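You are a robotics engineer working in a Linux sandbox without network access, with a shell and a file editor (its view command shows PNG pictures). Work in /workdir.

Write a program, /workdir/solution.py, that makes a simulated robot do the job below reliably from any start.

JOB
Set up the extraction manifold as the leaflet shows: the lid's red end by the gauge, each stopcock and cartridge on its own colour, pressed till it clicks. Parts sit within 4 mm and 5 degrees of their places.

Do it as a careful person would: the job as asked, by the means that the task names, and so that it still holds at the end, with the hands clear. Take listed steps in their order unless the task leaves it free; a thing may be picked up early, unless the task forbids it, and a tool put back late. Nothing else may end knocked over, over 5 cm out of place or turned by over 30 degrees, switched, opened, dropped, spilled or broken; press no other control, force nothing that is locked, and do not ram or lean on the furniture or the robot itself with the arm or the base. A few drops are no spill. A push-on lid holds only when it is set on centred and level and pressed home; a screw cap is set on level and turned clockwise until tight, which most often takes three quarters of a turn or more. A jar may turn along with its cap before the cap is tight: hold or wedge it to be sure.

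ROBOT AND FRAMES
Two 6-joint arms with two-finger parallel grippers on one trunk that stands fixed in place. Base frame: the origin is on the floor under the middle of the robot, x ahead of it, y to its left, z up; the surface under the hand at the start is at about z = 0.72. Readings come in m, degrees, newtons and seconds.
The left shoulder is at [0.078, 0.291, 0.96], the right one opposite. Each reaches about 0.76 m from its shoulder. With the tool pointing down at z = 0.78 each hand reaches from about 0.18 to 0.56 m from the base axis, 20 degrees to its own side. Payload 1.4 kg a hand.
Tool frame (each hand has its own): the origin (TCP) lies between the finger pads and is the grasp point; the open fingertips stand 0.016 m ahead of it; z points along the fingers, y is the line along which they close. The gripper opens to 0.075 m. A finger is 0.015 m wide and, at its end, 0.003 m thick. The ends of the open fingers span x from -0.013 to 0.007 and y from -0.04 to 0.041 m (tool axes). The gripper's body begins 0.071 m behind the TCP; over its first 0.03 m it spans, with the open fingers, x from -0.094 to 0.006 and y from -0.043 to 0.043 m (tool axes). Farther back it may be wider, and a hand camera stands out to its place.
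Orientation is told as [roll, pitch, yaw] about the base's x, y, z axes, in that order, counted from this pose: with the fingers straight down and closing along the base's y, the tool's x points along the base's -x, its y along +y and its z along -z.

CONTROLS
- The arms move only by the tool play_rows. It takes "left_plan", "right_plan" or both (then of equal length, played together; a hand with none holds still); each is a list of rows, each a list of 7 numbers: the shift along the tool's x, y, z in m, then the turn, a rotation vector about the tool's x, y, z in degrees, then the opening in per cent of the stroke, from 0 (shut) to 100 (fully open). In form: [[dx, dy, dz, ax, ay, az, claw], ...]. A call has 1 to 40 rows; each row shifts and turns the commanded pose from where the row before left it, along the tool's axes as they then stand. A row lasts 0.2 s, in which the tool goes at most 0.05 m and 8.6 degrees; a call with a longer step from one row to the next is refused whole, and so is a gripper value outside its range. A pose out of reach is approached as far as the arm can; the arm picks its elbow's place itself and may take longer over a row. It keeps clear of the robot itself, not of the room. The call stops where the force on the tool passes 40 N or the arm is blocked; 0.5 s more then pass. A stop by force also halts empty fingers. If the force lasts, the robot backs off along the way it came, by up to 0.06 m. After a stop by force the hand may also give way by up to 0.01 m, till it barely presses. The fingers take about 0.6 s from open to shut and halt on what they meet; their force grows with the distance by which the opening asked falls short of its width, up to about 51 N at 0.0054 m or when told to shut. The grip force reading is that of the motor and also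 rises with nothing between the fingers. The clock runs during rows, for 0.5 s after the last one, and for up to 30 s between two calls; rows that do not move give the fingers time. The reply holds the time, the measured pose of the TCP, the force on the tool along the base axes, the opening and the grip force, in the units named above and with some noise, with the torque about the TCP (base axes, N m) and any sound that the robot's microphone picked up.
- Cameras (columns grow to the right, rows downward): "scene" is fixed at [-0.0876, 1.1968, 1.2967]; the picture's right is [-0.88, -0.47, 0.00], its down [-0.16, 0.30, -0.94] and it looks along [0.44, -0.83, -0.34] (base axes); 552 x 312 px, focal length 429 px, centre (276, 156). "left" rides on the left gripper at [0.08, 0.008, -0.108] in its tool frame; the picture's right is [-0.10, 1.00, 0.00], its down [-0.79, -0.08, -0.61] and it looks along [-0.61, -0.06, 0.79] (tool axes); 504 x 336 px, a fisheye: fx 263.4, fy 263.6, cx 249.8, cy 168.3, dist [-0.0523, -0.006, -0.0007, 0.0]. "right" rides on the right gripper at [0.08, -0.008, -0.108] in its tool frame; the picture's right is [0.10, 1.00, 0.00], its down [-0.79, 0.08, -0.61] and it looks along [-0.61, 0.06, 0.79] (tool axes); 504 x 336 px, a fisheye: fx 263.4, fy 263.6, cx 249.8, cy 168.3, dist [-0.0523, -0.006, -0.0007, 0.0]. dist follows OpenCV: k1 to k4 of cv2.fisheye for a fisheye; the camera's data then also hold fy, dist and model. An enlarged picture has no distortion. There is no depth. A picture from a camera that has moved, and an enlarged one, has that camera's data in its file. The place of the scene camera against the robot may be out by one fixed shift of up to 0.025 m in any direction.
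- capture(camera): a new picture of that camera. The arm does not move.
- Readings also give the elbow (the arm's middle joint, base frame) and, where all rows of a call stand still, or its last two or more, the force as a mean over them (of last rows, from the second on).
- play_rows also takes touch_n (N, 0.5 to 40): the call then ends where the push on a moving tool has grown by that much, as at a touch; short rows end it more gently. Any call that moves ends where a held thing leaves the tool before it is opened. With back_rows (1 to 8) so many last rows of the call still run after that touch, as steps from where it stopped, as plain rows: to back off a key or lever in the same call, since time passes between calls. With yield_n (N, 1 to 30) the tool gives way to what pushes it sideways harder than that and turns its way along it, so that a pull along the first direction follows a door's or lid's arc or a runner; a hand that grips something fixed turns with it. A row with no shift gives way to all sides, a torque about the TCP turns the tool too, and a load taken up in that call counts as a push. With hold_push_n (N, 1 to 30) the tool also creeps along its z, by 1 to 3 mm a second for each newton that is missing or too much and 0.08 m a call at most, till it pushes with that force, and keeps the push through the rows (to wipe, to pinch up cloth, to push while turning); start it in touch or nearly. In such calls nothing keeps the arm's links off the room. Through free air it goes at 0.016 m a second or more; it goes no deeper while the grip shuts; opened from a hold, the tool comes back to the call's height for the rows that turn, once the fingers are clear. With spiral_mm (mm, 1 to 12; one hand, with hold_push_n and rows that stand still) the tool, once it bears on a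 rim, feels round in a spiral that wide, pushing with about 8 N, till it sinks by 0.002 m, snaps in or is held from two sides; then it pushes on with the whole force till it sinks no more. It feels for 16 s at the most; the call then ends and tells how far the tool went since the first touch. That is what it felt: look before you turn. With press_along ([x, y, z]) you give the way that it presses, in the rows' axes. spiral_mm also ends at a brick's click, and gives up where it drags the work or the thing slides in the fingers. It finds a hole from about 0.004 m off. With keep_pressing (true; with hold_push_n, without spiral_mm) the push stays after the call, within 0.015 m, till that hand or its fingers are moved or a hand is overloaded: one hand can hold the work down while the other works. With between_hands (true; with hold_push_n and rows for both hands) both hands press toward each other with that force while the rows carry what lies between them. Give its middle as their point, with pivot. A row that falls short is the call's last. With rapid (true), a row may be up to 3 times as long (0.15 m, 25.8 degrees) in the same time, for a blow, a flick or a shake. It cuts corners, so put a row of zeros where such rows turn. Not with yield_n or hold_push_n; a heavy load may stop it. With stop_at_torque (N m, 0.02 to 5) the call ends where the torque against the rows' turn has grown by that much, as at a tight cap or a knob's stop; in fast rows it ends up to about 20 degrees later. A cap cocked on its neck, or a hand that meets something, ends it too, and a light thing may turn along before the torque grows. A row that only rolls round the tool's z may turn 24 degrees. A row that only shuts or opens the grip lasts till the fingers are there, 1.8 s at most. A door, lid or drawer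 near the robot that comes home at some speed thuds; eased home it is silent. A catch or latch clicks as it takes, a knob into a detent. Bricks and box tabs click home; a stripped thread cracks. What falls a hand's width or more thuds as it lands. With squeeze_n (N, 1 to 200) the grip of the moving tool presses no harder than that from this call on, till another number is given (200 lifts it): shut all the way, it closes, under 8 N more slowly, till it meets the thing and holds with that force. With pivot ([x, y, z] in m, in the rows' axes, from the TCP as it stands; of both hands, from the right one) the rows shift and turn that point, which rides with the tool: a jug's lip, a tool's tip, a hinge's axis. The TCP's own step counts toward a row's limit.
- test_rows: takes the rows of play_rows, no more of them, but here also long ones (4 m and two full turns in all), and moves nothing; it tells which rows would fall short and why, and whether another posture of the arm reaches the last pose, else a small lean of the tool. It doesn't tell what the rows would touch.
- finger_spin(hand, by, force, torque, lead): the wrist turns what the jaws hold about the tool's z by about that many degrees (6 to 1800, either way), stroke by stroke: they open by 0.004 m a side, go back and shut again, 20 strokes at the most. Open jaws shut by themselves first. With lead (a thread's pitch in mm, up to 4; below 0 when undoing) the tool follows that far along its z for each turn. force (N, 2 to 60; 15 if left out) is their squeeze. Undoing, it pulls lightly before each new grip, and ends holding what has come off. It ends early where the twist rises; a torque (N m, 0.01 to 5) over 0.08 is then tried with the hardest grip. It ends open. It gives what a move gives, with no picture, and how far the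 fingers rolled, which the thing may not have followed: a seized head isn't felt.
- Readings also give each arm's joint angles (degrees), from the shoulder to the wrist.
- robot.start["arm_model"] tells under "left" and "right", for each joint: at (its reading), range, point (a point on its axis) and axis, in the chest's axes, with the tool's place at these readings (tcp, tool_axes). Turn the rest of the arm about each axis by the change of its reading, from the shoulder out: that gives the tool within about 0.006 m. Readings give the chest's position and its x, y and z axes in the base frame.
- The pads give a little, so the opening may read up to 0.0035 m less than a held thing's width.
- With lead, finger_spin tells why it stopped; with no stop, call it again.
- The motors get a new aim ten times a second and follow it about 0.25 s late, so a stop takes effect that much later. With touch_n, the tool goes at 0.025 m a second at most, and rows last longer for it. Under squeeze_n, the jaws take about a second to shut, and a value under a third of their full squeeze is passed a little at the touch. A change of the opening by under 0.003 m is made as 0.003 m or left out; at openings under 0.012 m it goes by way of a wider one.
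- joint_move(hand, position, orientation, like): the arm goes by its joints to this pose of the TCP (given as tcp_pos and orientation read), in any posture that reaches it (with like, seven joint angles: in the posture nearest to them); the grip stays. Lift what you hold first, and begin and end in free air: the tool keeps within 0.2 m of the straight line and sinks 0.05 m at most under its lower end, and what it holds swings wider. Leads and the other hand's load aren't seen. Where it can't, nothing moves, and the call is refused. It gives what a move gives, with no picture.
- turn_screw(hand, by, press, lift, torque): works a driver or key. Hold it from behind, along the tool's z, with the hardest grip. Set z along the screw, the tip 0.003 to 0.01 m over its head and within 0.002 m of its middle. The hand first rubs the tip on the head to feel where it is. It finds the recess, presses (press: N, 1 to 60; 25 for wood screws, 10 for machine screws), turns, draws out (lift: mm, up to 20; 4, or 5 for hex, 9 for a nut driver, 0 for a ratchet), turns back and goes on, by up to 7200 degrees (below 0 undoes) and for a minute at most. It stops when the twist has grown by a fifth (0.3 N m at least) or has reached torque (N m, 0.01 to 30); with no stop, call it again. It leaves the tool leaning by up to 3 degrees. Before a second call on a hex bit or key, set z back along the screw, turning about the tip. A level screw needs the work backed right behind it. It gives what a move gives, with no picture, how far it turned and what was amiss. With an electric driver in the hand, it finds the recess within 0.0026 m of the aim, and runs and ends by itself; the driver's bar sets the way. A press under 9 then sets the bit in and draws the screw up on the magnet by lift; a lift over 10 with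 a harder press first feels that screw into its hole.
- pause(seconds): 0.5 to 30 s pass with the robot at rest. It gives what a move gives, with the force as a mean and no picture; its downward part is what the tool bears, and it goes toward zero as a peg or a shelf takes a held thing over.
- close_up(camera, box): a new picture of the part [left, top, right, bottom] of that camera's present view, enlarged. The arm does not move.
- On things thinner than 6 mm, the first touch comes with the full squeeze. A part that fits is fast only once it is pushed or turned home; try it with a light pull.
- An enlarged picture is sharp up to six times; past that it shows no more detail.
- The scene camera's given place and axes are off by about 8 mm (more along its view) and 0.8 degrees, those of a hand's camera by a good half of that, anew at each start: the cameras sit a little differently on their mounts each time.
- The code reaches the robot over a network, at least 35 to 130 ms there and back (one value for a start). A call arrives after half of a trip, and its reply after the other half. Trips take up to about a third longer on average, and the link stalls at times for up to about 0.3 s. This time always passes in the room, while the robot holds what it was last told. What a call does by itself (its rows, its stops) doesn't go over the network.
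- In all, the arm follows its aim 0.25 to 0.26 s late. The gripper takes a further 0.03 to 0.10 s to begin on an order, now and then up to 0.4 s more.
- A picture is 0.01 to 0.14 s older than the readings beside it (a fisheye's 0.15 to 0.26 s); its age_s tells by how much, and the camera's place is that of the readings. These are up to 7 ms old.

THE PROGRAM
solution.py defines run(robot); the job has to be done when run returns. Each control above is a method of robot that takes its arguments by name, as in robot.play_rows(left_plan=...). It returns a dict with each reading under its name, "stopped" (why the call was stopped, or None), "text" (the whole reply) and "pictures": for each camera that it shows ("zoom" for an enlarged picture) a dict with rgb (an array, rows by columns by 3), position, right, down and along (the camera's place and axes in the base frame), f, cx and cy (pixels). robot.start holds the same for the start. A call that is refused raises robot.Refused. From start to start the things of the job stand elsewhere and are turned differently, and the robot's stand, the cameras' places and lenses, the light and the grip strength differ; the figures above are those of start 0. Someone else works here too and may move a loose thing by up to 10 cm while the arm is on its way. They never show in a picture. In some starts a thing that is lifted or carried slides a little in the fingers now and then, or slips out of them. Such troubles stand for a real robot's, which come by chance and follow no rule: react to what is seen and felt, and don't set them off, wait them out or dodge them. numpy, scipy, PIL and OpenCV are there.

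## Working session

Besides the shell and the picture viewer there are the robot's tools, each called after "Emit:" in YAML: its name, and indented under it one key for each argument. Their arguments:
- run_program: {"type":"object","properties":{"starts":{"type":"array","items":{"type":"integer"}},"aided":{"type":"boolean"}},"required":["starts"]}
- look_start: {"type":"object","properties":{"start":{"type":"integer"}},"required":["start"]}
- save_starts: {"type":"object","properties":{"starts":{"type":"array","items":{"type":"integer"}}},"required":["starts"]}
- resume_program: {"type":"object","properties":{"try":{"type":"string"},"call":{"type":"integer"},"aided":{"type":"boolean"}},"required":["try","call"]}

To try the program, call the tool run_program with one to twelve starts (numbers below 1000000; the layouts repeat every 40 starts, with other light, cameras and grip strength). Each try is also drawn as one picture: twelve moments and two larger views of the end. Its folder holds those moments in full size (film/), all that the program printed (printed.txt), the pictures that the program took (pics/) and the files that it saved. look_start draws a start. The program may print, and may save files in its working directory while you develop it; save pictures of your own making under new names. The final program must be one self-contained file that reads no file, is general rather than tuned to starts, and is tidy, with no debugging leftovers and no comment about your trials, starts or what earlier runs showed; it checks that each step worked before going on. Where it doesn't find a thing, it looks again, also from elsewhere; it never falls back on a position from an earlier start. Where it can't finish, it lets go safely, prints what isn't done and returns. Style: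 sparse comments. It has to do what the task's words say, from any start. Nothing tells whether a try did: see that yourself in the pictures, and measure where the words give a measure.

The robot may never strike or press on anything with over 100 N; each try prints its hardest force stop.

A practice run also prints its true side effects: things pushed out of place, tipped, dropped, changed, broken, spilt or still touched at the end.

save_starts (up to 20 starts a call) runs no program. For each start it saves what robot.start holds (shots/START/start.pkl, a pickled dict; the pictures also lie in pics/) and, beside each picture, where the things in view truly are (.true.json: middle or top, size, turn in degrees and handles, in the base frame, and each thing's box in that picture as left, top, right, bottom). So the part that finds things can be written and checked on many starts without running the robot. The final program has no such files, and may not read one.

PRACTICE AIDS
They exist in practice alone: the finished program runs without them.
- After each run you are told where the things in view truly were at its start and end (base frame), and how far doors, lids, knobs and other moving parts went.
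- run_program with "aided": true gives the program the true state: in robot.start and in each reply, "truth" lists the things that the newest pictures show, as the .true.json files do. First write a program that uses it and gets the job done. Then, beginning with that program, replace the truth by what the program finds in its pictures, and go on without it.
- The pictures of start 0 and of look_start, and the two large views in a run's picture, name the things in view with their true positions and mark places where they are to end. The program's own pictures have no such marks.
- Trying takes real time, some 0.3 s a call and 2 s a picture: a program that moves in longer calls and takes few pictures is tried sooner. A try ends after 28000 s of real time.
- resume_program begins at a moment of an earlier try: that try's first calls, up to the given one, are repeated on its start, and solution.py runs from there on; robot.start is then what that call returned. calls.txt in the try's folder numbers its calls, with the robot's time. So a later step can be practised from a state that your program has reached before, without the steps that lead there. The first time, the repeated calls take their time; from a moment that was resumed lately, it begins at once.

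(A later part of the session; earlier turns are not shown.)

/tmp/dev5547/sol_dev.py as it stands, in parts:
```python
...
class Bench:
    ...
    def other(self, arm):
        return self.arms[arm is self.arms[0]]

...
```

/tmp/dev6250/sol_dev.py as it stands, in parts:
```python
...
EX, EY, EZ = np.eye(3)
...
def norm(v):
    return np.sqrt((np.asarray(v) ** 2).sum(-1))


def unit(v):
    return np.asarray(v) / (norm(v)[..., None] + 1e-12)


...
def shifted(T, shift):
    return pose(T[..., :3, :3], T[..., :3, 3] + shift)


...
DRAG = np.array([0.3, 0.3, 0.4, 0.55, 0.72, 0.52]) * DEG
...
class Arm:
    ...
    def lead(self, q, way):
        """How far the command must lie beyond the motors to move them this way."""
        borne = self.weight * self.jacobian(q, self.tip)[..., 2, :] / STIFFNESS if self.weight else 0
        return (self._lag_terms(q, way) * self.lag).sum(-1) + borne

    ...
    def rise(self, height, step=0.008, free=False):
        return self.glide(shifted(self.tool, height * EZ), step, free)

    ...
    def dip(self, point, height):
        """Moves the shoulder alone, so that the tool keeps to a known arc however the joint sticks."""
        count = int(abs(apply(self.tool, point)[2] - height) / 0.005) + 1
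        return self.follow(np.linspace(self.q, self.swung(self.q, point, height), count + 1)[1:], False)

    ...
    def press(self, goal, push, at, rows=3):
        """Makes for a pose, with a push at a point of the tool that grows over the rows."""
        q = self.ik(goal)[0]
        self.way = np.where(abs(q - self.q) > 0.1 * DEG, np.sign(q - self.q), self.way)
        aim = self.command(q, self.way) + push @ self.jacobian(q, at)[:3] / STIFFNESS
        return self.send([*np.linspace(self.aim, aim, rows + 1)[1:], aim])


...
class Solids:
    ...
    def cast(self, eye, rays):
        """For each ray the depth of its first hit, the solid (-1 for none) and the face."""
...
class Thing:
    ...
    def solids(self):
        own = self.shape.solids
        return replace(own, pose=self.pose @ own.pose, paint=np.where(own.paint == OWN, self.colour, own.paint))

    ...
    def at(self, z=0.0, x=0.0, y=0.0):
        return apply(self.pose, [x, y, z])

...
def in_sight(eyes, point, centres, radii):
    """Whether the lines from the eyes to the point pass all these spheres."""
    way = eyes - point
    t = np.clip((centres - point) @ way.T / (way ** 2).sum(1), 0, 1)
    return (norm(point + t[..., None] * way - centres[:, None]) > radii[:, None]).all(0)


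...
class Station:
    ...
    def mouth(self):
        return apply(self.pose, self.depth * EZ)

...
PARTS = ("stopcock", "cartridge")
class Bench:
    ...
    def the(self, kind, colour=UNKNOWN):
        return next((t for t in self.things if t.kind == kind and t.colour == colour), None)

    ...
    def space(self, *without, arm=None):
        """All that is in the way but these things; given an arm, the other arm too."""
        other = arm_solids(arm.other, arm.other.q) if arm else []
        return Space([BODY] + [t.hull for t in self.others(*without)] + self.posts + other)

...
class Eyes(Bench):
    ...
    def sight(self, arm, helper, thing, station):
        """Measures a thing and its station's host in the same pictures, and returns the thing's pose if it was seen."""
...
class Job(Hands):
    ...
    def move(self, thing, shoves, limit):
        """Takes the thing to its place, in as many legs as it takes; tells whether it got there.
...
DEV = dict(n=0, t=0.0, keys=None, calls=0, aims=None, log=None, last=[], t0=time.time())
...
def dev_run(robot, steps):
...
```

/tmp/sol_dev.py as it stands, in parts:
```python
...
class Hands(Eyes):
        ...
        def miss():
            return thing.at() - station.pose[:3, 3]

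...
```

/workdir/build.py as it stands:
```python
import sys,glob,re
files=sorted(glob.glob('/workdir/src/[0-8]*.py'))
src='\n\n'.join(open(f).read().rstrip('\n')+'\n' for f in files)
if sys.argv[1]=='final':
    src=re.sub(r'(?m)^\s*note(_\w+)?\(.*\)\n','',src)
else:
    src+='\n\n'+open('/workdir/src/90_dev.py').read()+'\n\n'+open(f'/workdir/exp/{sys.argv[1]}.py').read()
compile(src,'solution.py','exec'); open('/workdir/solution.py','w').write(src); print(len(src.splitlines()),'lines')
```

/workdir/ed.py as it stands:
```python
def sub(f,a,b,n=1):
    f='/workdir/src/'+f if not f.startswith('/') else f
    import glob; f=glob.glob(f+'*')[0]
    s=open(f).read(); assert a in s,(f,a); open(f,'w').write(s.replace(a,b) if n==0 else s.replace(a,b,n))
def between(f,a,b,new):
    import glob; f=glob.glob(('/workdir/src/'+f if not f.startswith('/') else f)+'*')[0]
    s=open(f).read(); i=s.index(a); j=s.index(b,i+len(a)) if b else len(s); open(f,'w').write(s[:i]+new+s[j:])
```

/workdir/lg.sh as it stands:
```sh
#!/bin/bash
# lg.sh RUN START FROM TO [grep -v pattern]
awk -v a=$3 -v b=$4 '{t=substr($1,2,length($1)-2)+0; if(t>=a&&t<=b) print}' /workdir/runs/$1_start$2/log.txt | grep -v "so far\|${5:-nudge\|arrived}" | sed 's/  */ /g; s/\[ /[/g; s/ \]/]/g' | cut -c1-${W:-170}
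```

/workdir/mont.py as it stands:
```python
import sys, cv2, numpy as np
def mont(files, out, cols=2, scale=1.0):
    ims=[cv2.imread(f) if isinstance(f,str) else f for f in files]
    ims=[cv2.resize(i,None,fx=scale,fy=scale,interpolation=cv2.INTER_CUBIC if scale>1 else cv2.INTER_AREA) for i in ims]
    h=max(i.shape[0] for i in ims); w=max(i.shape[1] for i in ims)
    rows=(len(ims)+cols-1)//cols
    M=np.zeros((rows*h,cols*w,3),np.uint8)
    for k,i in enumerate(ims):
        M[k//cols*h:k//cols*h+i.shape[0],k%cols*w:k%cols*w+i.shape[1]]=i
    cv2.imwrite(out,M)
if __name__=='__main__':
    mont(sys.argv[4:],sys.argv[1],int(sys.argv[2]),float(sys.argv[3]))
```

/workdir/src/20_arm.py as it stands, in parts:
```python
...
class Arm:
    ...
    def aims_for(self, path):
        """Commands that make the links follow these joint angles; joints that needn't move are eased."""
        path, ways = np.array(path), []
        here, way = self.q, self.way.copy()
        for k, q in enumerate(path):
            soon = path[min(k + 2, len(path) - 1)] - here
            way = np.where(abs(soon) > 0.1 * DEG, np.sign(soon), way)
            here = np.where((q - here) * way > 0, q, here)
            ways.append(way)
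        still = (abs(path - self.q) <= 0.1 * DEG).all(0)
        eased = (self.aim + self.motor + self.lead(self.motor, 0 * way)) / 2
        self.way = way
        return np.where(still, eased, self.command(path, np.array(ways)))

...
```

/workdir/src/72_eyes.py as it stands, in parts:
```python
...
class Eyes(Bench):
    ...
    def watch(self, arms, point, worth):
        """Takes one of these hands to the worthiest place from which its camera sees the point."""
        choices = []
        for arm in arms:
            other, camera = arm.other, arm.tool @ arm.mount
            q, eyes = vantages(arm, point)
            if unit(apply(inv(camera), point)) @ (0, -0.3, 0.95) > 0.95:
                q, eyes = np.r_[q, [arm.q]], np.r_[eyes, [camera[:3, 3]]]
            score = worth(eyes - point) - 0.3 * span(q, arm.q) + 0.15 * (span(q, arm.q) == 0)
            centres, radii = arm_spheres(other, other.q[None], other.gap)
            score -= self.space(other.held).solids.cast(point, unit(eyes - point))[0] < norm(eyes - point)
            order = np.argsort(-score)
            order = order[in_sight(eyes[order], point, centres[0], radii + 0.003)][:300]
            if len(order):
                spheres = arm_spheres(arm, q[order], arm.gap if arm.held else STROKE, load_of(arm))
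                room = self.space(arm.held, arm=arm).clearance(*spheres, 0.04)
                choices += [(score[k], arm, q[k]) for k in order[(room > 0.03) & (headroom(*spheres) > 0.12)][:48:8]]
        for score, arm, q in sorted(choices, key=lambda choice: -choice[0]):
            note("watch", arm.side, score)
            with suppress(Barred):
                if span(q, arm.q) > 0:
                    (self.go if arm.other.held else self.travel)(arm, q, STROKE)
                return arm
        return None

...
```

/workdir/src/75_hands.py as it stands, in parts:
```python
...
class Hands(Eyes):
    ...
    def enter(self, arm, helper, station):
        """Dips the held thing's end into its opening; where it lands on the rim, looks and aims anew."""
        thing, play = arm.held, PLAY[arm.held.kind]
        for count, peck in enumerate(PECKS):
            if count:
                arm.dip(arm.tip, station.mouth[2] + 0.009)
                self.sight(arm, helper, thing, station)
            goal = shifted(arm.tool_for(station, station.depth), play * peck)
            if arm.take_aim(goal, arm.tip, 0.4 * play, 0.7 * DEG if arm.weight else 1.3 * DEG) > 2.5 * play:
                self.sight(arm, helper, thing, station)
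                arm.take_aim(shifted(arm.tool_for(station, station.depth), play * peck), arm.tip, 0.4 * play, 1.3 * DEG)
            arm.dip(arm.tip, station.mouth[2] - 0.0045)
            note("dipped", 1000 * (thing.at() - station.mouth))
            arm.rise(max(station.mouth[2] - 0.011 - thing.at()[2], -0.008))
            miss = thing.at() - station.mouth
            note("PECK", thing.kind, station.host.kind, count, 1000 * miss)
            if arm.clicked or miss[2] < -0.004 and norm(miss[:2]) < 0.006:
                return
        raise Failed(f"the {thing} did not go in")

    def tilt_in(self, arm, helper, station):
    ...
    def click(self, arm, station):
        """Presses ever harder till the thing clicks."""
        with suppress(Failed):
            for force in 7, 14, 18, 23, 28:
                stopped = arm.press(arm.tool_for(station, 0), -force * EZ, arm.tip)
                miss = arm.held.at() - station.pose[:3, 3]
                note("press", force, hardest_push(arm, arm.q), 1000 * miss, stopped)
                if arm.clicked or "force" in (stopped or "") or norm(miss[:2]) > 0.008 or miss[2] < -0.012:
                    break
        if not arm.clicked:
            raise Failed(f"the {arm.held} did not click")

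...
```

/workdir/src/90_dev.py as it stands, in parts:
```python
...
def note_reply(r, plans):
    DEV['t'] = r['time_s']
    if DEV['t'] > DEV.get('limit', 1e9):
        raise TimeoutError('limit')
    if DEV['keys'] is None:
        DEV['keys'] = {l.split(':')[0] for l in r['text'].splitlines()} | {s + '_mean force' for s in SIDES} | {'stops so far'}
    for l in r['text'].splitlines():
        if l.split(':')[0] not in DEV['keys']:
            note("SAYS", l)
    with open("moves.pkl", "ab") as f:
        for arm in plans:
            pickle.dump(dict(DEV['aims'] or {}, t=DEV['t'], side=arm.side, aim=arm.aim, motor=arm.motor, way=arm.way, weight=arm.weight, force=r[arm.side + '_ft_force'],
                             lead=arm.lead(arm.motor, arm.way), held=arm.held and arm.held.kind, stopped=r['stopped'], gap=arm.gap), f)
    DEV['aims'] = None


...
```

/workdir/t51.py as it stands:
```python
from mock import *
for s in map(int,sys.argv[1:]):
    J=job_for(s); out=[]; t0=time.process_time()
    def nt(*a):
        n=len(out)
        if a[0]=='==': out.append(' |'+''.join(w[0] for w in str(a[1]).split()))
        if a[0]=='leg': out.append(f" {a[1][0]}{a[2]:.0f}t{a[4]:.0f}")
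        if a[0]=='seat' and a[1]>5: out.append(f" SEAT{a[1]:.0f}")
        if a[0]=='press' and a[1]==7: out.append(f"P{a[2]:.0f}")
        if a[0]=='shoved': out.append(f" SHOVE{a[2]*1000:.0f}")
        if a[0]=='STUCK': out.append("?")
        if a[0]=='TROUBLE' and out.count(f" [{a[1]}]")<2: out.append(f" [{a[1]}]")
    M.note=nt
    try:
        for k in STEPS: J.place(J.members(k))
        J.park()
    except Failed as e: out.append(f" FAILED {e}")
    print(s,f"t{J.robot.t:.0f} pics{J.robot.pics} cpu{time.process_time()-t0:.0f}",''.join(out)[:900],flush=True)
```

View /workdir/v/b.png

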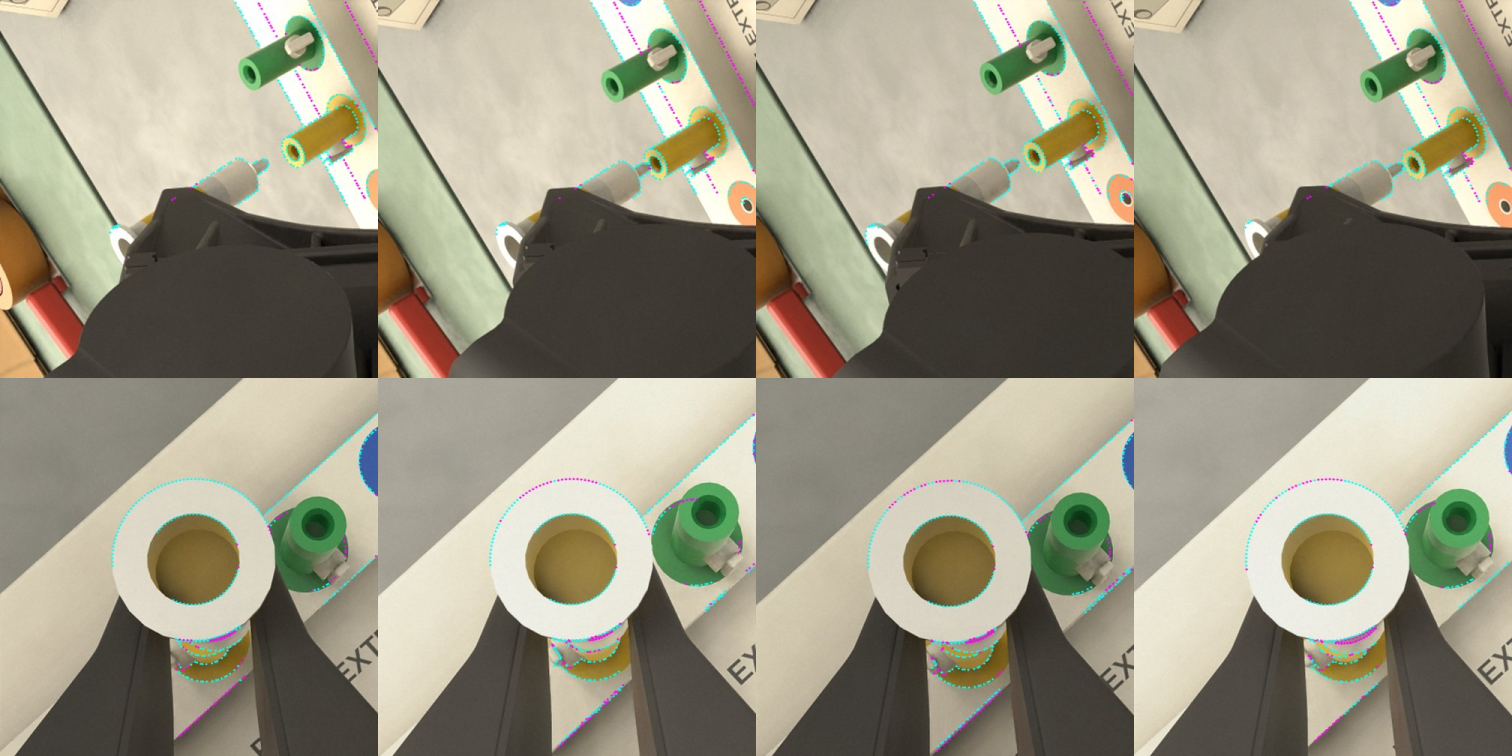

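```bash
cd /workdir && cat > /tmp/e1.py <<'EOF'
from ed import *
sub('75', """            if arm.clicked or miss[2] < -0.004 and norm(miss[:2]) < 0.006:
                return""", """            if arm.clicked or miss[2] < -0.004 and norm(miss[:2]) < 0.006:
                return
            if station.clicks and miss[2] < -0.002 and norm(miss[:2]) < 0.003:
                return""")
sub('90', """        if l.split(':')[0] not in DEV['keys']:""", """        if l.split(':')[0] not in DEV['keys'] and 'joints allow' not in l:""")
EOF
PYTHONPATH=/workdir python3 /tmp/e1.py && cat > exp/e.py <<'EOF'
def run(robot):
    DEV['limit'] = 560
    def steps(job):
        for kind, c in (("cartridge", 2), ("cartridge", 3), ("stopcock", 1), ("cartridge", 1), ("stopcock", 0)):
            job.move(job.the(kind, c), 2, 7)
    dev_run(robot, steps)
EOF
python3 build.py e && python3 -c "import solution" && echo ok
```

```text
2729 lines
ok
```

Emit:
resume_program:
  try: "013_start0"
  call: 257

```text
start 0: the program ran to its end; ended at 561 s after 145 calls; force stops 0; side effects: spe cartridge green is still touched; picture: runs/016_start0/film.png
truly, at the start (base frame, m): vacuum tank middle [0.518, 0.132, 0.779], turned 0.0 degrees; vial carrier middle [0.533, 0.354, 0.753], turned -98.0 degrees; collection vial middle [0.32, 0.447, 0.773], turned -79.0 degrees; collection vial middle [0.328, 0.408, 0.773], turned -79.0 degrees; collection vial middle [0.335, 0.369, 0.773], turned -79.0 degrees; collection vial middle [0.343, 0.329, 0.773], turned -79.0 degrees; collection vial middle [0.351, 0.29, 0.773], turned -79.0 degrees; collection vial middle [0.358, 0.251, 0.773], turned -79.0 degrees; manifold lid middle [0.638, -0.128, 0.736], turned 140.0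 degrees; red stopcock middle [0.407, -0.112, 0.728], turned -39.0 degrees; orange stopcock middle [0.329, 0.094, 0.728], turned -88.0 degrees; yellow stopcock middle [0.386, -0.321, 0.728], turned 159.0 degrees; green stopcock middle [0.365, -0.105, 0.749], turned -90.0 degrees; blue stopcock middle [0.302, -0.007, 0.728], turned 24.0 degrees; purple stopcock middle [0.413, -0.228, 0.728], turned -49.0 degrees; red cartridge middle [0.468, -0.028, 0.763], turned -89.0 degrees
truly, at the end (base frame, m): vacuum tank middle [0.518, 0.132, 0.779], turned 0.0 degrees; vial carrier middle [0.528, 0.143, 0.762], turned -180.0 degrees; collection vial middle [0.32, 0.447, 0.773], turned -79.0 degrees; collection vial middle [0.328, 0.408, 0.773], turned -79.0 degrees; collection vial middle [0.336, 0.369, 0.773], turned -79.0 degrees; collection vial middle [0.344, 0.329, 0.773], turned -79.0 degrees; collection vial middle [0.511, 0.144, 0.78], turned -97.0 degrees; collection vial middle [0.44, 0.143, 0.78], turned -82.0 degrees; manifold lid middle [0.527, 0.144, 0.846], turned 0.0 degrees; red stopcock middle [0.407, -0.112, 0.728], turned -39.0 degrees; orange stopcock middle [0.329, 0.094, 0.728], turned -88.0 degrees; yellow stopcock middle [0.507, 0.144, 0.874], turned -97.0 degrees; green stopcock middle [0.545, 0.141, 0.874], turned 1.0 degrees; blue stopcock middle [0.302, -0.007, 0.728], turned 24.0 degrees; purple stopcock middle [0.413, -0.228, 0.728], turned -49.0 degrees; red cartridge middle [0.468, -0.027, 0.763], turned -89.0 degrees
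EXC TimeoutError('limit') after [560] dipped [-3.43 -2.3  -0.16]
```

```bash
cd /workdir && ./lg.sh 016 0 420 570 "nudge\|arrived\|travel\|watch"
```

```text
[425] fit4 sight yellow cartridge q0.62 0.74/48 0.61/180 [-0.01 -0.03 0.13] [0.08 0.12 -0.18]
[425] fit4 sight lid q0.62 0.64/320 0.61/229 [-2.59 -2.83 -4.58] [0.28 0.4 0.78]
[429] aimed 3 [-0.01 0.1] [0.1 0.1 0.89]
[429] fit5 sight yellow cartridge q0.68 0.78/55 0.67/178 [-0.04 0.02 0.] [0.07 0.09 -0.02]
[429] fit5 sight lid q0.64 0.67/315 0.60/198 [0.4 -0.89 0.36] [-0.11 -0.27 -0.01]
[429] aimed 0 [0.26 -0.74] [-0.05 -0.22 0.88]
[431] dipped [0.33 0.31 -1.21]
[433] PECK cartridge stopcock 0 [0.93 2.48 -2.53]
[435] press 7 15.06 [-0.21 0.23 1.34] None
[436] SAYS heard: snap
[436] press 14 15.16 [-1.02 -0.96 -4.8] None
[442] CHECKPOINT yellow cartridge call 288 cpu 3 wall 44
[442] == green cartridge 2 7
[442] leg right 6.925 tilt 80 [9.44 1.24 19.94] w0.015 to green stopcock [0.54 0.14 0.89]
[452] fit6 spot green cartridge q0.82 [1.33 -0.89 0.75] [0.02 0.06 -0.88]
[454] fit7 spot green cartridge q0.74 0.81/268 0.68/283 [0.27 0.99 -0.01] [0.01 -0.03 0.16]
[456] aimed 2 [-0.09 -1.06] [0.04 0.24 -0.05]
[459] aimed 1 [-0.05 -0.48] [0.23 0.25 -0.08]
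[462] shut 0.0139 [0.1 -0. -2.22] -0.004214
[464] fit8 hold green cartridge q0.45 [-0.13 0.2 -0.01] [0.08 -0.23 -0.06]
[464] seat 6.009 green stopcock -97.5 0
[473] fit9 sight green cartridge q0.56 0.71/173 0.31/87 [-0.23 0.27 0.1] [-0.1 -0.45 -0.09]
[473] fit9 sight lid q0.64 0.66/185 0.64/37 [-1.21 -0.38 -3.66] [0.01 0.05 -0.12]
[476] aimed 2 [0.23 -0.03] [-0.21 -0.53 -0.46]
[477] dipped [0.39 -0.15 -0.21]
[478] PECK cartridge stopcock 0 [0.19 0.84 -0.7]
[480] fit10 sight green cartridge q0.51 0.70/169 0.17/89 [0.18 0.08 -0.02] [-0.31 0.26 -0.08]
[480] fit10 sight lid q0.40 0.49/204 0.21/88 [0.56 0.23 0.54] [0.02 -0.12 -0.14]
[480] aimed 0 [-0.35 -0.22] [-0.47 -0.2 -0.95]
[481] dipped [0.12 0.47 -1.12]
[483] PECK cartridge stopcock 1 [-0.1 0.97 -1.53]
[484] fit11 sight green cartridge q0.53 0.71/166 0.23/87 [0.03 -0.35 -0.21] [-0.05 -0.03 -0.08]
[484] fit11 sight lid q0.40 0.49/209 0.25/96 [0.55 0. 0.37] [0.01 -0.09 -0.16]
[486] aimed 1 [-0.09 0.21] [-0.67 -0.06 -0.5]
[487] dipped [2.74 -0.41 -0.37]
[488] PECK cartridge stopcock 2 [3.63 0.38 -0.61]
[489] fit12 sight green cartridge q0.53 0.69/171 0.26/89 [-0.01 0.12 0.11] [0.18 -0.04 -0.11]
[489] fit12 sight lid q0.47 0.53/213 0.37/100 [-0.03 0.07 0.71] [-0.03 -0.08 -0.2]
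[495] aimed 5 [-0.2 0.03] [-1.2 -0.94 -2.02]
[495] fit13 sight green cartridge q0.55 0.72/168 0.27/96 [-0.17 0.24 0.03] [-0.11 -0.26 -0.08]
[495] fit13 sight lid q0.48 0.54/216 0.35/66 [0.03 0.34 -0.16] [-0.01 -0.07 0.12]
[498] aimed 2 [-0.36 0.22] [-1.03 -1.46 -1.47]
[499] dipped [-2.84 0.04 -0.9]
[500] PECK cartridge stopcock 3 [-0.64 0.15 -1.76]
[502] fit14 sight green cartridge q0.54 0.72/166 0.24/86 [0.01 -0.12 0.03] [0.02 0.01 -0.1]
[502] fit14 sight lid q0.43 0.49/214 0.30/92 [-0.09 0.06 0.17] [0.05 -0.06 -0.33]
[505] aimed 2 [-0.25 -0.27] [0.07 -0.27 -0.45]
[506] dipped [2. 2.65 -0.9]
[507] PECK cartridge stopcock 4 [4.7 3.25 -0.78]
[508] fit15 sight green cartridge q0.58 0.73/165 0.32/88 [-0.11 0.3 0.16] [0.13 -0.27 -0.09]
[508] fit15 sight lid q0.44 0.46/228 0.40/107 [0.33 -0.87 0.42] [0.01 0.02 -0.31]
[514] aimed 5 [0.02 0.81] [-1.01 -1.34 -1.96]
[514] fit16 sight green cartridge q0.53 0.72/172 0.18/89 [-0.11 0.83 0.14] [-0.35 -0.06 -0.02]
[514] fit16 sight lid q0.44 0.50/213 0.30/75 [0.77 -0.05 0.16] [0.01 -0.08 0.02]
[520] aimed 5 [0.45 0.65] [-0.62 -1.2 -2.08]
[521] dipped [-1.94 -2.65 -0.47]
[522] PECK cartridge stopcock 5 [-0.57 -1.59 -1.61]
[524] fit17 sight green cartridge q0.53 0.71/171 0.23/89 [-0.11 -0.64 -0.17] [0.13 -0.23 -0.1]
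[524] fit17 sight lid q0.43 0.51/213 0.27/94 [-0.46 -0.29 0.24] [0.02 -0.01 -0.11]
[526] aimed 1 [-0.44 -0.16] [-0.88 -0.32 -0.99]
[527] dipped [-0.34 1.53 -1.19]
[528] PECK cartridge stopcock 6 [-0.13 0.87 -1.5]
[530] fit18 sight green cartridge q0.55 0.74/169 0.21/91 [0.32 -0.34 -0.1] [-0.42 0.43 -0.05]
[530] fit18 sight lid q0.43 0.51/213 0.27/85 [0.51 -0.37 0.14] [0.04 -0.1 -0.17]
[532] aimed 2 [-0.41 -0.48] [0.64 -0.37 -0.85]
[533] dipped [2.33 -2.25 -0.85]
[534] PECK cartridge stopcock 7 [2.56 -1.71 -1.67]
[536] fit19 sight green cartridge q0.53 0.70/170 0.23/87 [-0.27 0.66 0.26] [-0.25 -0.47 -0.14]
[536] fit19 sight lid q0.44 0.50/213 0.32/97 [0.96 -0.89 0.26] [0.05 -0.09 -0.34]
[541] aimed 4 [0.71 -0.2] [-0.44 0.03 -0.42]
[541] fit20 sight green cartridge q0.57 0.73/172 0.31/97 [0.06 -0.37 -0.14] [0.35 0.15 -0.07]
[541] fit20 sight lid q0.53 0.57/198 0.45/67 [0.44 0.63 0.47] [-0.08 -0.04 -0.18]
[543] aimed 1 [-0.19 0.41] [-0.75 -0.12 -0.08]
[544] dipped [4.66 2.31 -0.93]
[545] PECK cartridge stopcock 8 [6.16 2.93 -1.39]
[547] fit21 sight green cartridge q0.55 0.72/165 0.28/97 [0.25 -0.36 -0.13] [-0.12 0.39 -0.05]
[547] fit21 sight lid q0.47 0.51/222 0.40/118 [0.1 -0.76 -0.02] [-0.03 0.03 -0.37]
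[553] aimed 5 [-0.26 0.39] [-1.54 -1.64 -2.57]
[553] fit22 sight green cartridge q0.57 0.74/169 0.29/93 [-0.37 0.77 0.4] [-0.01 -0.55 -0.09]
[553] fit22 sight lid q0.46 0.51/204 0.36/80 [0.01 -0.14 -0.84] [0.05 -0.1 0.13]
[558] aimed 5 [-0.97 -0.04] [-1.38 -0.86 -2.36]
[560] dipped [-3.43 -2.3 -0.16]
[560] cpu 10.78
```

```bash
cd /workdir && python3 mont.py v/b.png 3 1 runs/016_start0/f008_hold0.jpg runs/016_start0/f009_sight0.jpg runs/016_start0/f009_sight1.jpg runs/016_start0/f007_spot1.jpg runs/016_start0/f011_sight0.jpg runs/016_start0/f011_sight1.jpg; ./lg.sh 016 0 442 480 "xxx" | grep "travel\|nudge\|watch"
```

```text
[442] travel left 18 [25. -22. 112. 75. 90. 0.]
[448] travel right 19 [2.96 50.51 79.51 58.29 92.19 -26.92]
[454] nudge [-0.88 1.03] [0.01 0.48 0.15] by [0.16 0. 0. 0.19 0. 0.]
[455] nudge [-1.46 0.37] [0.02 0.61 0.16] by [0.07 0. 0. 0.3 0. 0.]
[458] nudge [2.23 -0.43] [0.06 -0.32 0.03] by [0. 0. 0. -0.44 0.17 0.]
[464] travel right 23 [29.86 61.8 56.19 -7.76 29.01 -18.02]
[470] watch left 0.3298
[470] travel left 12 [30.03 -4.24 98.18 52.77 106.64 69.95]
[473] nudge [0.11 -2.57] [0.45 0.3 0.09] by [-0.33 0. 0. 0. -0.73 0.22]
[474] nudge [-0.35 0.82] [0.12 -0.21 -0.31] by [0. 0. 0.65 -1.71 -0.19 0.9]
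```

View /workdir/v/b.png

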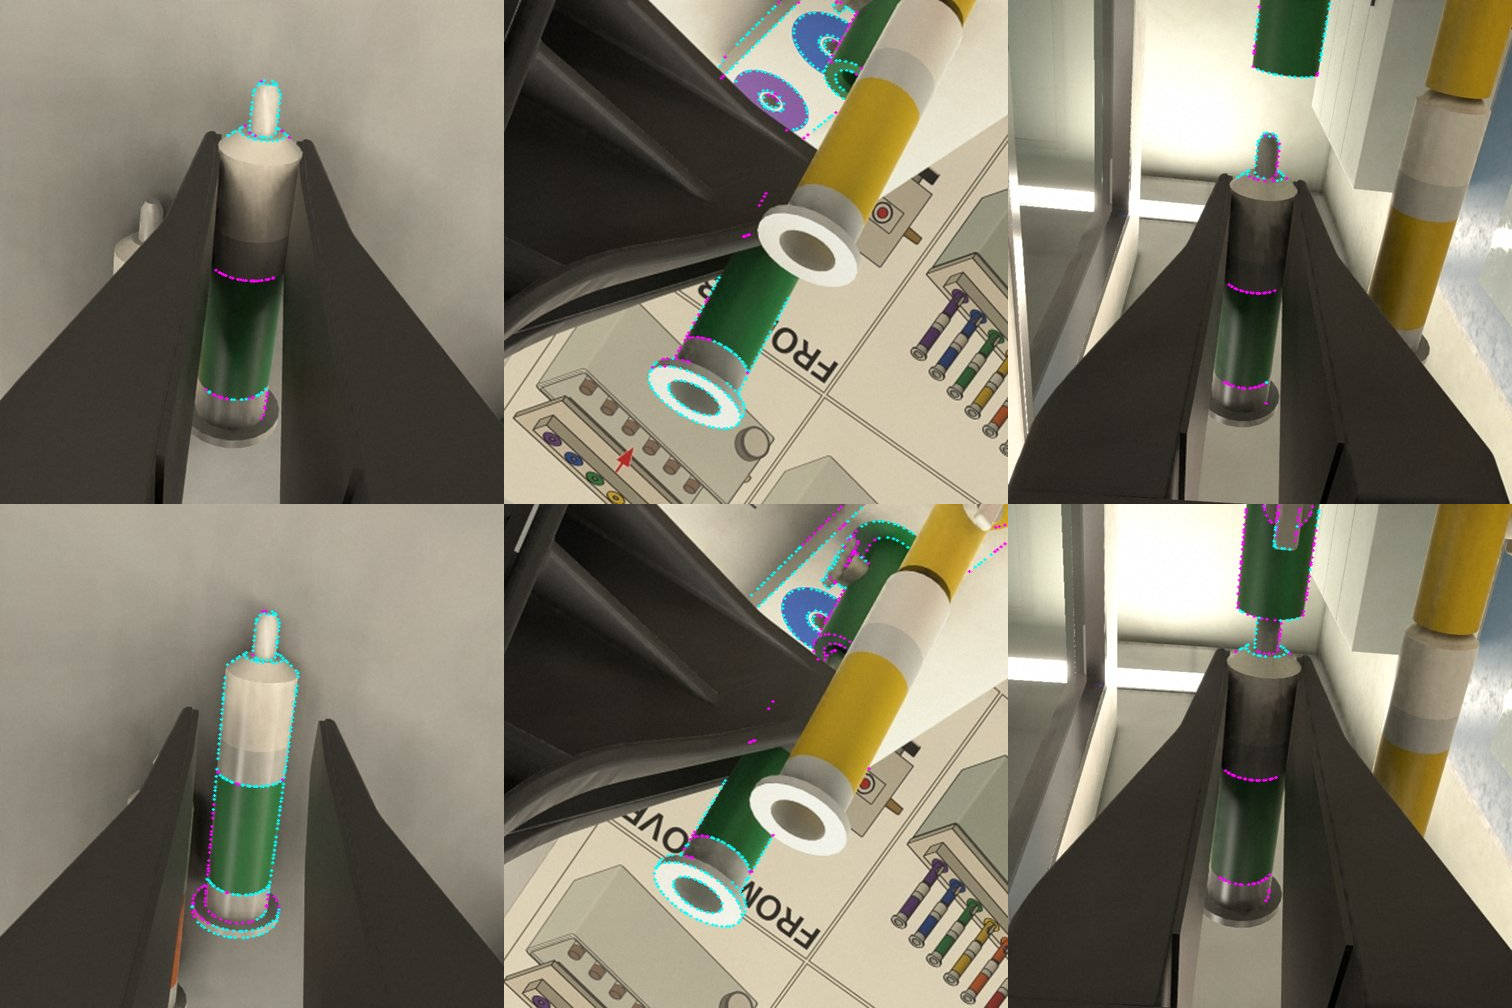

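```bash
cd /workdir && cat > /tmp/e1.py <<'EOF'
from ed import *
sub('75', """            if station.clicks and miss[2] < -0.002 and norm(miss[:2]) < 0.003:
                return
""", "")
sub('75', """            if count:
                arm.dip(arm.tip, station.mouth[2] + 0.009)
                self.sight(arm, helper, thing, station)
""", """            if count:
                for height in 0.01, 0.014:
                    if (thing.at() - station.mouth)[2] < 0.005:
                        arm.dip(arm.tip, station.mouth[2] + height)
                self.sight(arm, helper, thing, station)
""")
sub('75', """            arm.rise(max(station.mouth[2] - 0.011 - thing.at()[2], -0.008))
""", """            deeper = shifted(arm.tool, max(station.mouth[2] - 0.011 - thing.at()[2], -0.008) * EZ)
            arm.press(deeper, -(5 if thing.kind in PARTS else 0.5) * EZ, arm.tip)
""")
sub('75', "for force in 7, 14, 18, 23, 28:", "for force in 8, 14, 18, 23, 28:")
sub('20', """        eased = (self.aim + self.motor + self.lead(self.motor, 0 * way)) / 2
""", """        slack = self.motor + self.lead(self.motor, 0 * way)
        eased = slack + np.clip((self.aim - slack) / 2, -DRAG, DRAG)
""")
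sub('72', """            score -= self.space(other.held).solids.cast(point, unit(eyes - point))[0] < norm(eyes - point)
            order = np.argsort(-score)
            order = order[in_sight(eyes[order], point, centres[0], radii + 0.003)][:300]
""", """            for spot in point + np.outer((0, 0.012), EZ):
                score -= 0.7 * (self.space(other.held).solids.cast(spot, unit(eyes - spot))[0] < norm(eyes - spot))
            order = np.argsort(-score)
            order = order[in_sight(eyes[order], point, centres[0], radii + 0.003)][:600]
            score[order] -= 0.4 * ~in_sight(eyes[order], point + 0.012 * EZ, centres[0], radii + 0.001)
            order = order[np.argsort(-score[order])][:300]
""")
EOF
PYTHONPATH=/workdir python3 /tmp/e1.py && sed -i "s/= 560/= 1000/" exp/e.py && grep -n "def in_sight" -A10 src/*.py && grep -n "def vantages" -A22 src/*.py && python3 build.py w && timeout 200 python3 t51.py 0 | tail -5
```

```text
src/60_space.py:161:def in_sight(eyes, point, centres, radii):
src/60_space.py-162-    """Whether the lines from the eyes to the point pass all these spheres."""
src/60_space.py-163-    way = eyes - point
src/60_space.py-164-    t = np.clip((centres - point) @ way.T / (way ** 2).sum(1), 0, 1)
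src/60_space.py-165-    return (norm(point + t[..., None] * way - centres[:, None]) > radii[:, None]).all(0)
src/60_space.py:151:def vantages(arm, point):
src/60_space.py-152-    """Postures from which the hand's camera sees a point well clear of the fingers, and the camera's places."""
src/60_space.py-153-    azimuth, elevation, roll, away = np.array(list(product(
src/60_space.py-154-        np.arange(0, 360, 15) * DEG, np.array([15, 25, 35, 50, 65, 80]) * DEG, np.arange(0, 360, 30) * DEG, (0.2, 0.27, 0.35, 0.45)))).T
src/60_space.py-155-    R = turn(2, azimuth) @ turn(1, math.pi / 2 + elevation) @ turn(2, roll)
src/60_space.py-156-    eyes = point - away[:, None] * R[:, :, 2]
src/60_space.py-157-    q, slack = reachable(arm, pose(R @ turn(0, -17 * DEG), eyes) @ inv(arm.mount))
src/60_space.py-158-    return q[slack > 0], eyes[slack > 0]
src/60_space.py-159-
src/60_space.py-160-
src/60_space.py-161-def in_sight(eyes, point, centres, radii):
src/60_space.py-162-    """Whether the lines from the eyes to the point pass all these spheres."""
src/60_space.py-163-    way = eyes - point
src/60_space.py-164-    t = np.clip((centres - point) @ way.T / (way ** 2).sum(1), 0, 1)
src/60_space.py-165-    return (norm(point + t[..., None] * way - centres[:, None]) > radii[:, None]).all(0)
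2739 lines
0 t948 pics154 cpu28  |c l1t20 |v l0t-0 |v l0t15 |v l0t15 |v l0t30 |v l0t30 |v l0t30 |l r6t50 l1t20 |rs? |os l9t-180 r5t70 l1t30 |ys r6t70 l1t15 |gs l1t30 |bs r6t70 l1t30 |ps r11t90 l3t62 |rs? |rs? SHOVE35 r10t-180 r3t55 |rc l2t-50 |oc r9t80 SEAT5 |yc l2t-30 |gc r6t70 SEAT6 |bc l3t-42 |pc l5t-42
```

```bash
cd /workdir && python3 build.py e
```

```text
2734 lines
```

Emit:
resume_program:
  try: "013_start0"
  call: 257

```text
start 0: the program ran to its end; ended at 1000 s after 417 calls; force stops 0; side effects: spe tap red is still touched; picture: runs/017_start0/film.png
truly, at the start (base frame, m): vacuum tank middle [0.518, 0.132, 0.779], turned 0.0 degrees; vial carrier middle [0.533, 0.354, 0.753], turned -98.0 degrees; collection vial middle [0.32, 0.447, 0.773], turned -79.0 degrees; collection vial middle [0.328, 0.408, 0.773], turned -79.0 degrees; collection vial middle [0.335, 0.369, 0.773], turned -79.0 degrees; collection vial middle [0.343, 0.329, 0.773], turned -79.0 degrees; collection vial middle [0.351, 0.29, 0.773], turned -79.0 degrees; collection vial middle [0.358, 0.251, 0.773], turned -79.0 degrees; manifold lid middle [0.638, -0.128, 0.736], turned 140.0 degrees; red stopcock middle [0.407, -0.112, 0.728], turned -39.0 degrees; orange stopcock middle [0.329, 0.094, 0.728], turned -88.0 degrees; yellow stopcock middle [0.386, -0.321, 0.728], turned 159.0 degrees; green stopcock middle [0.365, -0.105, 0.749], turned -90.0 degrees; blue stopcock middle [0.302, -0.007, 0.728], turned 24.0 degrees; purple stopcock middle [0.413, -0.228, 0.728], turned -49.0 degrees; red cartridge middle [0.468, -0.028, 0.763], turned -89.0 degrees
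truly, at the end (base frame, m): vacuum tank middle [0.518, 0.132, 0.779], turned 0.0 degrees; vial carrier middle [0.528, 0.143, 0.762], turned -180.0 degrees; collection vial middle [0.32, 0.447, 0.773], turned -79.0 degrees; collection vial middle [0.328, 0.408, 0.773], turned -79.0 degrees; collection vial middle [0.336, 0.369, 0.773], turned -79.0 degrees; collection vial middle [0.344, 0.329, 0.773], turned -79.0 degrees; collection vial middle [0.511, 0.144, 0.78], turned -97.0 degrees; collection vial middle [0.44, 0.143, 0.78], turned -82.0 degrees; manifold lid middle [0.529, 0.143, 0.846], turned 0.0 degrees; red stopcock middle [0.454, 0.138, 0.882], turned -6.0 degrees; orange stopcock middle [0.477, 0.14, 0.874], turned 1.0 degrees; yellow stopcock middle [0.509, 0.143, 0.874], turned -97.0 degrees; green stopcock middle [0.547, 0.14, 0.874], turned 1.0 degrees; blue stopcock middle [0.302, -0.007, 0.728], turned 24.0 degrees; purple stopcock middle [0.413, -0.228, 0.728], turned -49.0 degrees; red cartridge middle [0.468, -0.028, 0.763], turned -89.0 degrees
EXC TimeoutError('limit') after [999] dipped [12.58 -4.21 -0.59]
```

```bash
cd /workdir; ./lg.sh 017 0 425 1100 "nudge\|arrived\|travel\|watch\|aimed\|dipped\|fit.*q0.[5-9]"
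```

```text
[434] PECK cartridge stopcock 0 [0.34 0.88 -6.6]
[435] press 8 15.05 [0.37 -0.8 1.09] None
[437] SAYS heard: snap
[437] press 14 15.12 [-0.56 -1.03 -4.13] None
[442] CHECKPOINT yellow cartridge call 288 cpu 3 wall 45
[442] == green cartridge 2 7
[442] leg right 6.91 tilt 80 [9.44 1.24 19.94] w0.015 to green stopcock [0.54 0.14 0.89]
[462] shut 0.0139 [-0.48 -0. -2.38] -0.0416
[464] fit8 hold green cartridge q0.44 [-0.15 0.14 -0.32] [0.13 -0.29 -0.02]
[464] seat 5.994 green stopcock -97.5 0
[479] PECK cartridge stopcock 0 [-0.72 -0.13 -5.19]
[480] press 8 9.31 [-1.47 0.28 1.17] None
[482] SAYS heard: snap
[482] SAYS stopped in row 4 (right hand): the arm was blocked; the commanded pose is now the measured one
[482] anchored right True [0.02 -0.17 0.18 -0.05 -0.02 -0.05]
[482] anchored left True [0.02 0.01 -0.03 -0.15 0.22 -0.14]
[482] press 14 9.361 [-0.15 -0.43 0.51] stopped in row 4 (right hand): the arm was blocked; the commanded pose is now the measured one
[489] CHECKPOINT green cartridge call 317 cpu 4 wall 87
[489] == orange stopcock 2 7
[489] leg left 9.669 tilt -180 [7.91 -8.59 20.5] w0.041 to None [0.28 -0.12 0.73]
[506] shut 0.0403 [-1.78 0. -1.94] -0.09045
[508] seat 16.14 None 60 0
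[515] SAYS the left forearm leant on something, up to 22 N
[515] SAYS stopped in row 29 (left hand): the arm was blocked (forearm on something outside); the commanded pose is now the measured one
[515] anchored left True [-0.06 0.03 -0.08 -0.24 0.12 0.27]
[515] anchored right True [-0.04 -0.22 0.11 -0.14 -0.11 0.04]
[515] TROUBLE the arm was stopped on its way [0.3 0.1 0.74]
[518] seat 10.37 None 60 0
[520] SAYS the left forearm leant on something, up to 6 N
[521] SAYS the left forearm leant on something, up to 19 N
[523] SAYS the left forearm leant on something, up to 21 N
[523] lowered [19.34 -2.89 14.41]
[524] SAYS the left forearm leant on something, up to 21 N
[526] SAYS the left forearm leant on something, up to 29 N
[527] SAYS the left forearm leant on something, up to 20 N
[527] leg right 6.605 tilt 90 [2.59 -9.66 29.] w0.013 to lid [0.47 0.14 0.86]
[538] fit13 spot orange stopcock q0.28 [7.2 -5.52 -0.39] [55.56 -32.79 -1.03]
[538] TROUBLE the orange stopcock is not where it was [0.29 0.1 0.73]
[552] leg right 6.513 tilt 90 [9.91 1.31 36.5] w0.013 to lid [0.47 0.14 0.86]
[566] shut 0.0118 [-1.02 -0. -1.88] 0.04562
[567] seat 0.2663 lid -97.5 0
[591] PECK stopcock lid 0 [-0.96 -0.32 -9.72]
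[593] lowered [-0.36 0.28 -0.01]
[597] fit20 sight orange stopcock q0.28 0.03/185 0.68/119 [-0.36 -0.56 1.95] [0.33 0.03 -2.34]
[597] TROUBLE the orange stopcock is not where it was [0.47 0.14 0.88]
[617] leg left 1.162 tilt 62 [-8.73 -8.73 39.4] w0.013 to lid [0.47 0.14 0.86]
[634] shut 0.0118 [-0.14 -0. 0.59] -0.6579
[636] seat 0.5426 lid 0 0
[646] seat 0.3802 lid 0 0
[660] PECK stopcock lid 0 [-0.59 1.16 -9.94]
[662] press 8 15.88 [-0.57 0.69 -1.1] None
[663] press 14 16.05 [-1.59 -0.46 -2.39] None
[665] press 18 16.13 [-2.39 -1.57 -3.59] None
[666] SAYS heard: snap
[666] press 23 16.23 [-3.19 -2.25 -5.93] None
[670] SAYS left hand out of reach, approached as far as the arm can: row 2 (row 2: the arm would meet the other arm; short by 0.008 m and 0.0 degrees)
[670] CHECKPOINT orange stopcock call 418 cpu 17 wall 265
[670] == orange cartridge 2 7
[670] leg right 4.881 tilt 70 [8.18 6.28 21.88] w0.015 to orange stopcock [0.47 0.14 0.89]
[683] shut 0.0139 [-1.18 -0. -2.83] 0.1668
[684] fit29 hold orange cartridge q0.48 [-0.1 0.12 0.07] [0.26 -0.52 -0.12]
[684] seat 3.789 orange stopcock 127.5 0
[698] seat 4.062 orange stopcock 127.5 0
[713] PECK cartridge stopcock 0 [-0.26 0.56 -6.82]
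[714] press 8 11.14 [-0.13 0.19 1.55] None
[716] SAYS heard: snap
[716] press 14 11.23 [-1.6 0.26 -5.61] None
[722] CHECKPOINT orange cartridge call 446 cpu 19 wall 325
[722] == red stopcock 2 7
[722] STUCK the red stopcock can't be reached
[744] shoved [0.34 -0.94 0.] 0.035 [10.11 -27.11 0.01]
[756] leg right 8.404 tilt 90 [8.91 -8.91 36.5] w0.013 to lid [0.43 0.14 0.86]
[768] shut 0.0118 [-0.74 -0. -0.73] -0.1683
[769] seat 0.1778 lid -67.5 0
[791] PECK stopcock lid 0 [-1.6 0.67 -9.34]
[792] lowered [-0.41 0.54 0.45]
[797] fit39 sight red stopcock q0.45 0.58/173 0.31/143 [-1.47 -7.96 -1.06] [0.79 1.32 -0.28]
[797] SEATED red stopcock [-0.14 0.23 0.43] [-0.89 1.24 -0.92]
[797] leg left 0.9014 tilt 62 [-8.73 -8.73 39.4] w0.013 to lid [0.43 0.14 0.86]
[817] shut 0.0118 [-3.17 -0. -14.07] 1.74
[819] fit42 hold red stopcock q0.39 [1. 0.14 -0.33] [-2.89 -3.28 -12.53]
[819] seat 0.5712 lid 0 0
[829] fit43 sight lid q0.40 0.44/434 0.32/193 [4.84 -6.53 -0.17] [-0.33 0.15 0.9]
[829] seat 0.8604 lid 0 0
[841] seat 1.712 lid 0 0
[852] fit45 sight red stopcock q0.48 0.55/74 0.45/115 [2.56 4.49 -0.37] [-0.91 0.12 1.74]
[860] PECK stopcock lid 0 [7.12 -1.62 -2.59]
[863] fit46 sight red stopcock q0.48 0.54/69 0.46/127 [0.42 0.69 0.03] [-1.69 1.33 -0.98]
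[878] PECK stopcock lid 1 [8. 1.05 -2.47]
[881] fit48 sight red stopcock q0.46 0.48/61 0.46/122 [0.43 0.97 0.13] [-1.6 0.25 1.47]
[886] fit49 sight red stopcock q0.48 0.50/66 0.49/125 [-0.54 -0.88 0.05] [0.7 -0.13 -0.72]
[895] PECK stopcock lid 2 [8.48 -2.72 -2.41]
[913] PECK stopcock lid 3 [8.64 -3.84 -2.33]
[922] fit53 sight red stopcock q0.49 0.51/65 0.49/129 [-1.11 -1.67 -0.01] [0.39 0.18 -0.53]
[931] PECK stopcock lid 4 [8.83 -0.15 -2.88]
[934] fit54 sight red stopcock q0.46 0.44/61 0.49/114 [0.83 1.01 0.19] [-0.27 0.3 0.13]
[948] PECK stopcock lid 5 [9.76 -3.03 -2.44]
[951] fit56 sight red stopcock q0.45 0.49/61 0.44/117 [0.8 1.26 0.17] [-1.1 0.19 0.87]
[966] PECK stopcock lid 6 [11.37 -5.19 -2.31]
[969] fit58 sight red stopcock q0.45 0.55/63 0.41/125 [1. 1.47 -0.08] [-1.38 0.48 0.24]
[974] fit59 sight red stopcock q0.47 0.53/65 0.45/127 [-1.31 -2. 0.28] [1.27 -0.16 -0.59]
[983] PECK stopcock lid 7 [10.03 -8.21 -2.49]
[986] fit60 sight red stopcock q0.45 0.53/63 0.43/121 [0.81 1.2 0.31] [-0.58 0.16 1.13]
[992] fit61 sight red stopcock q0.44 0.55/65 0.41/124 [-0.78 -1.22 -0.04] [0.17 0.08 -1.13]
[1000] cpu 37.63
```

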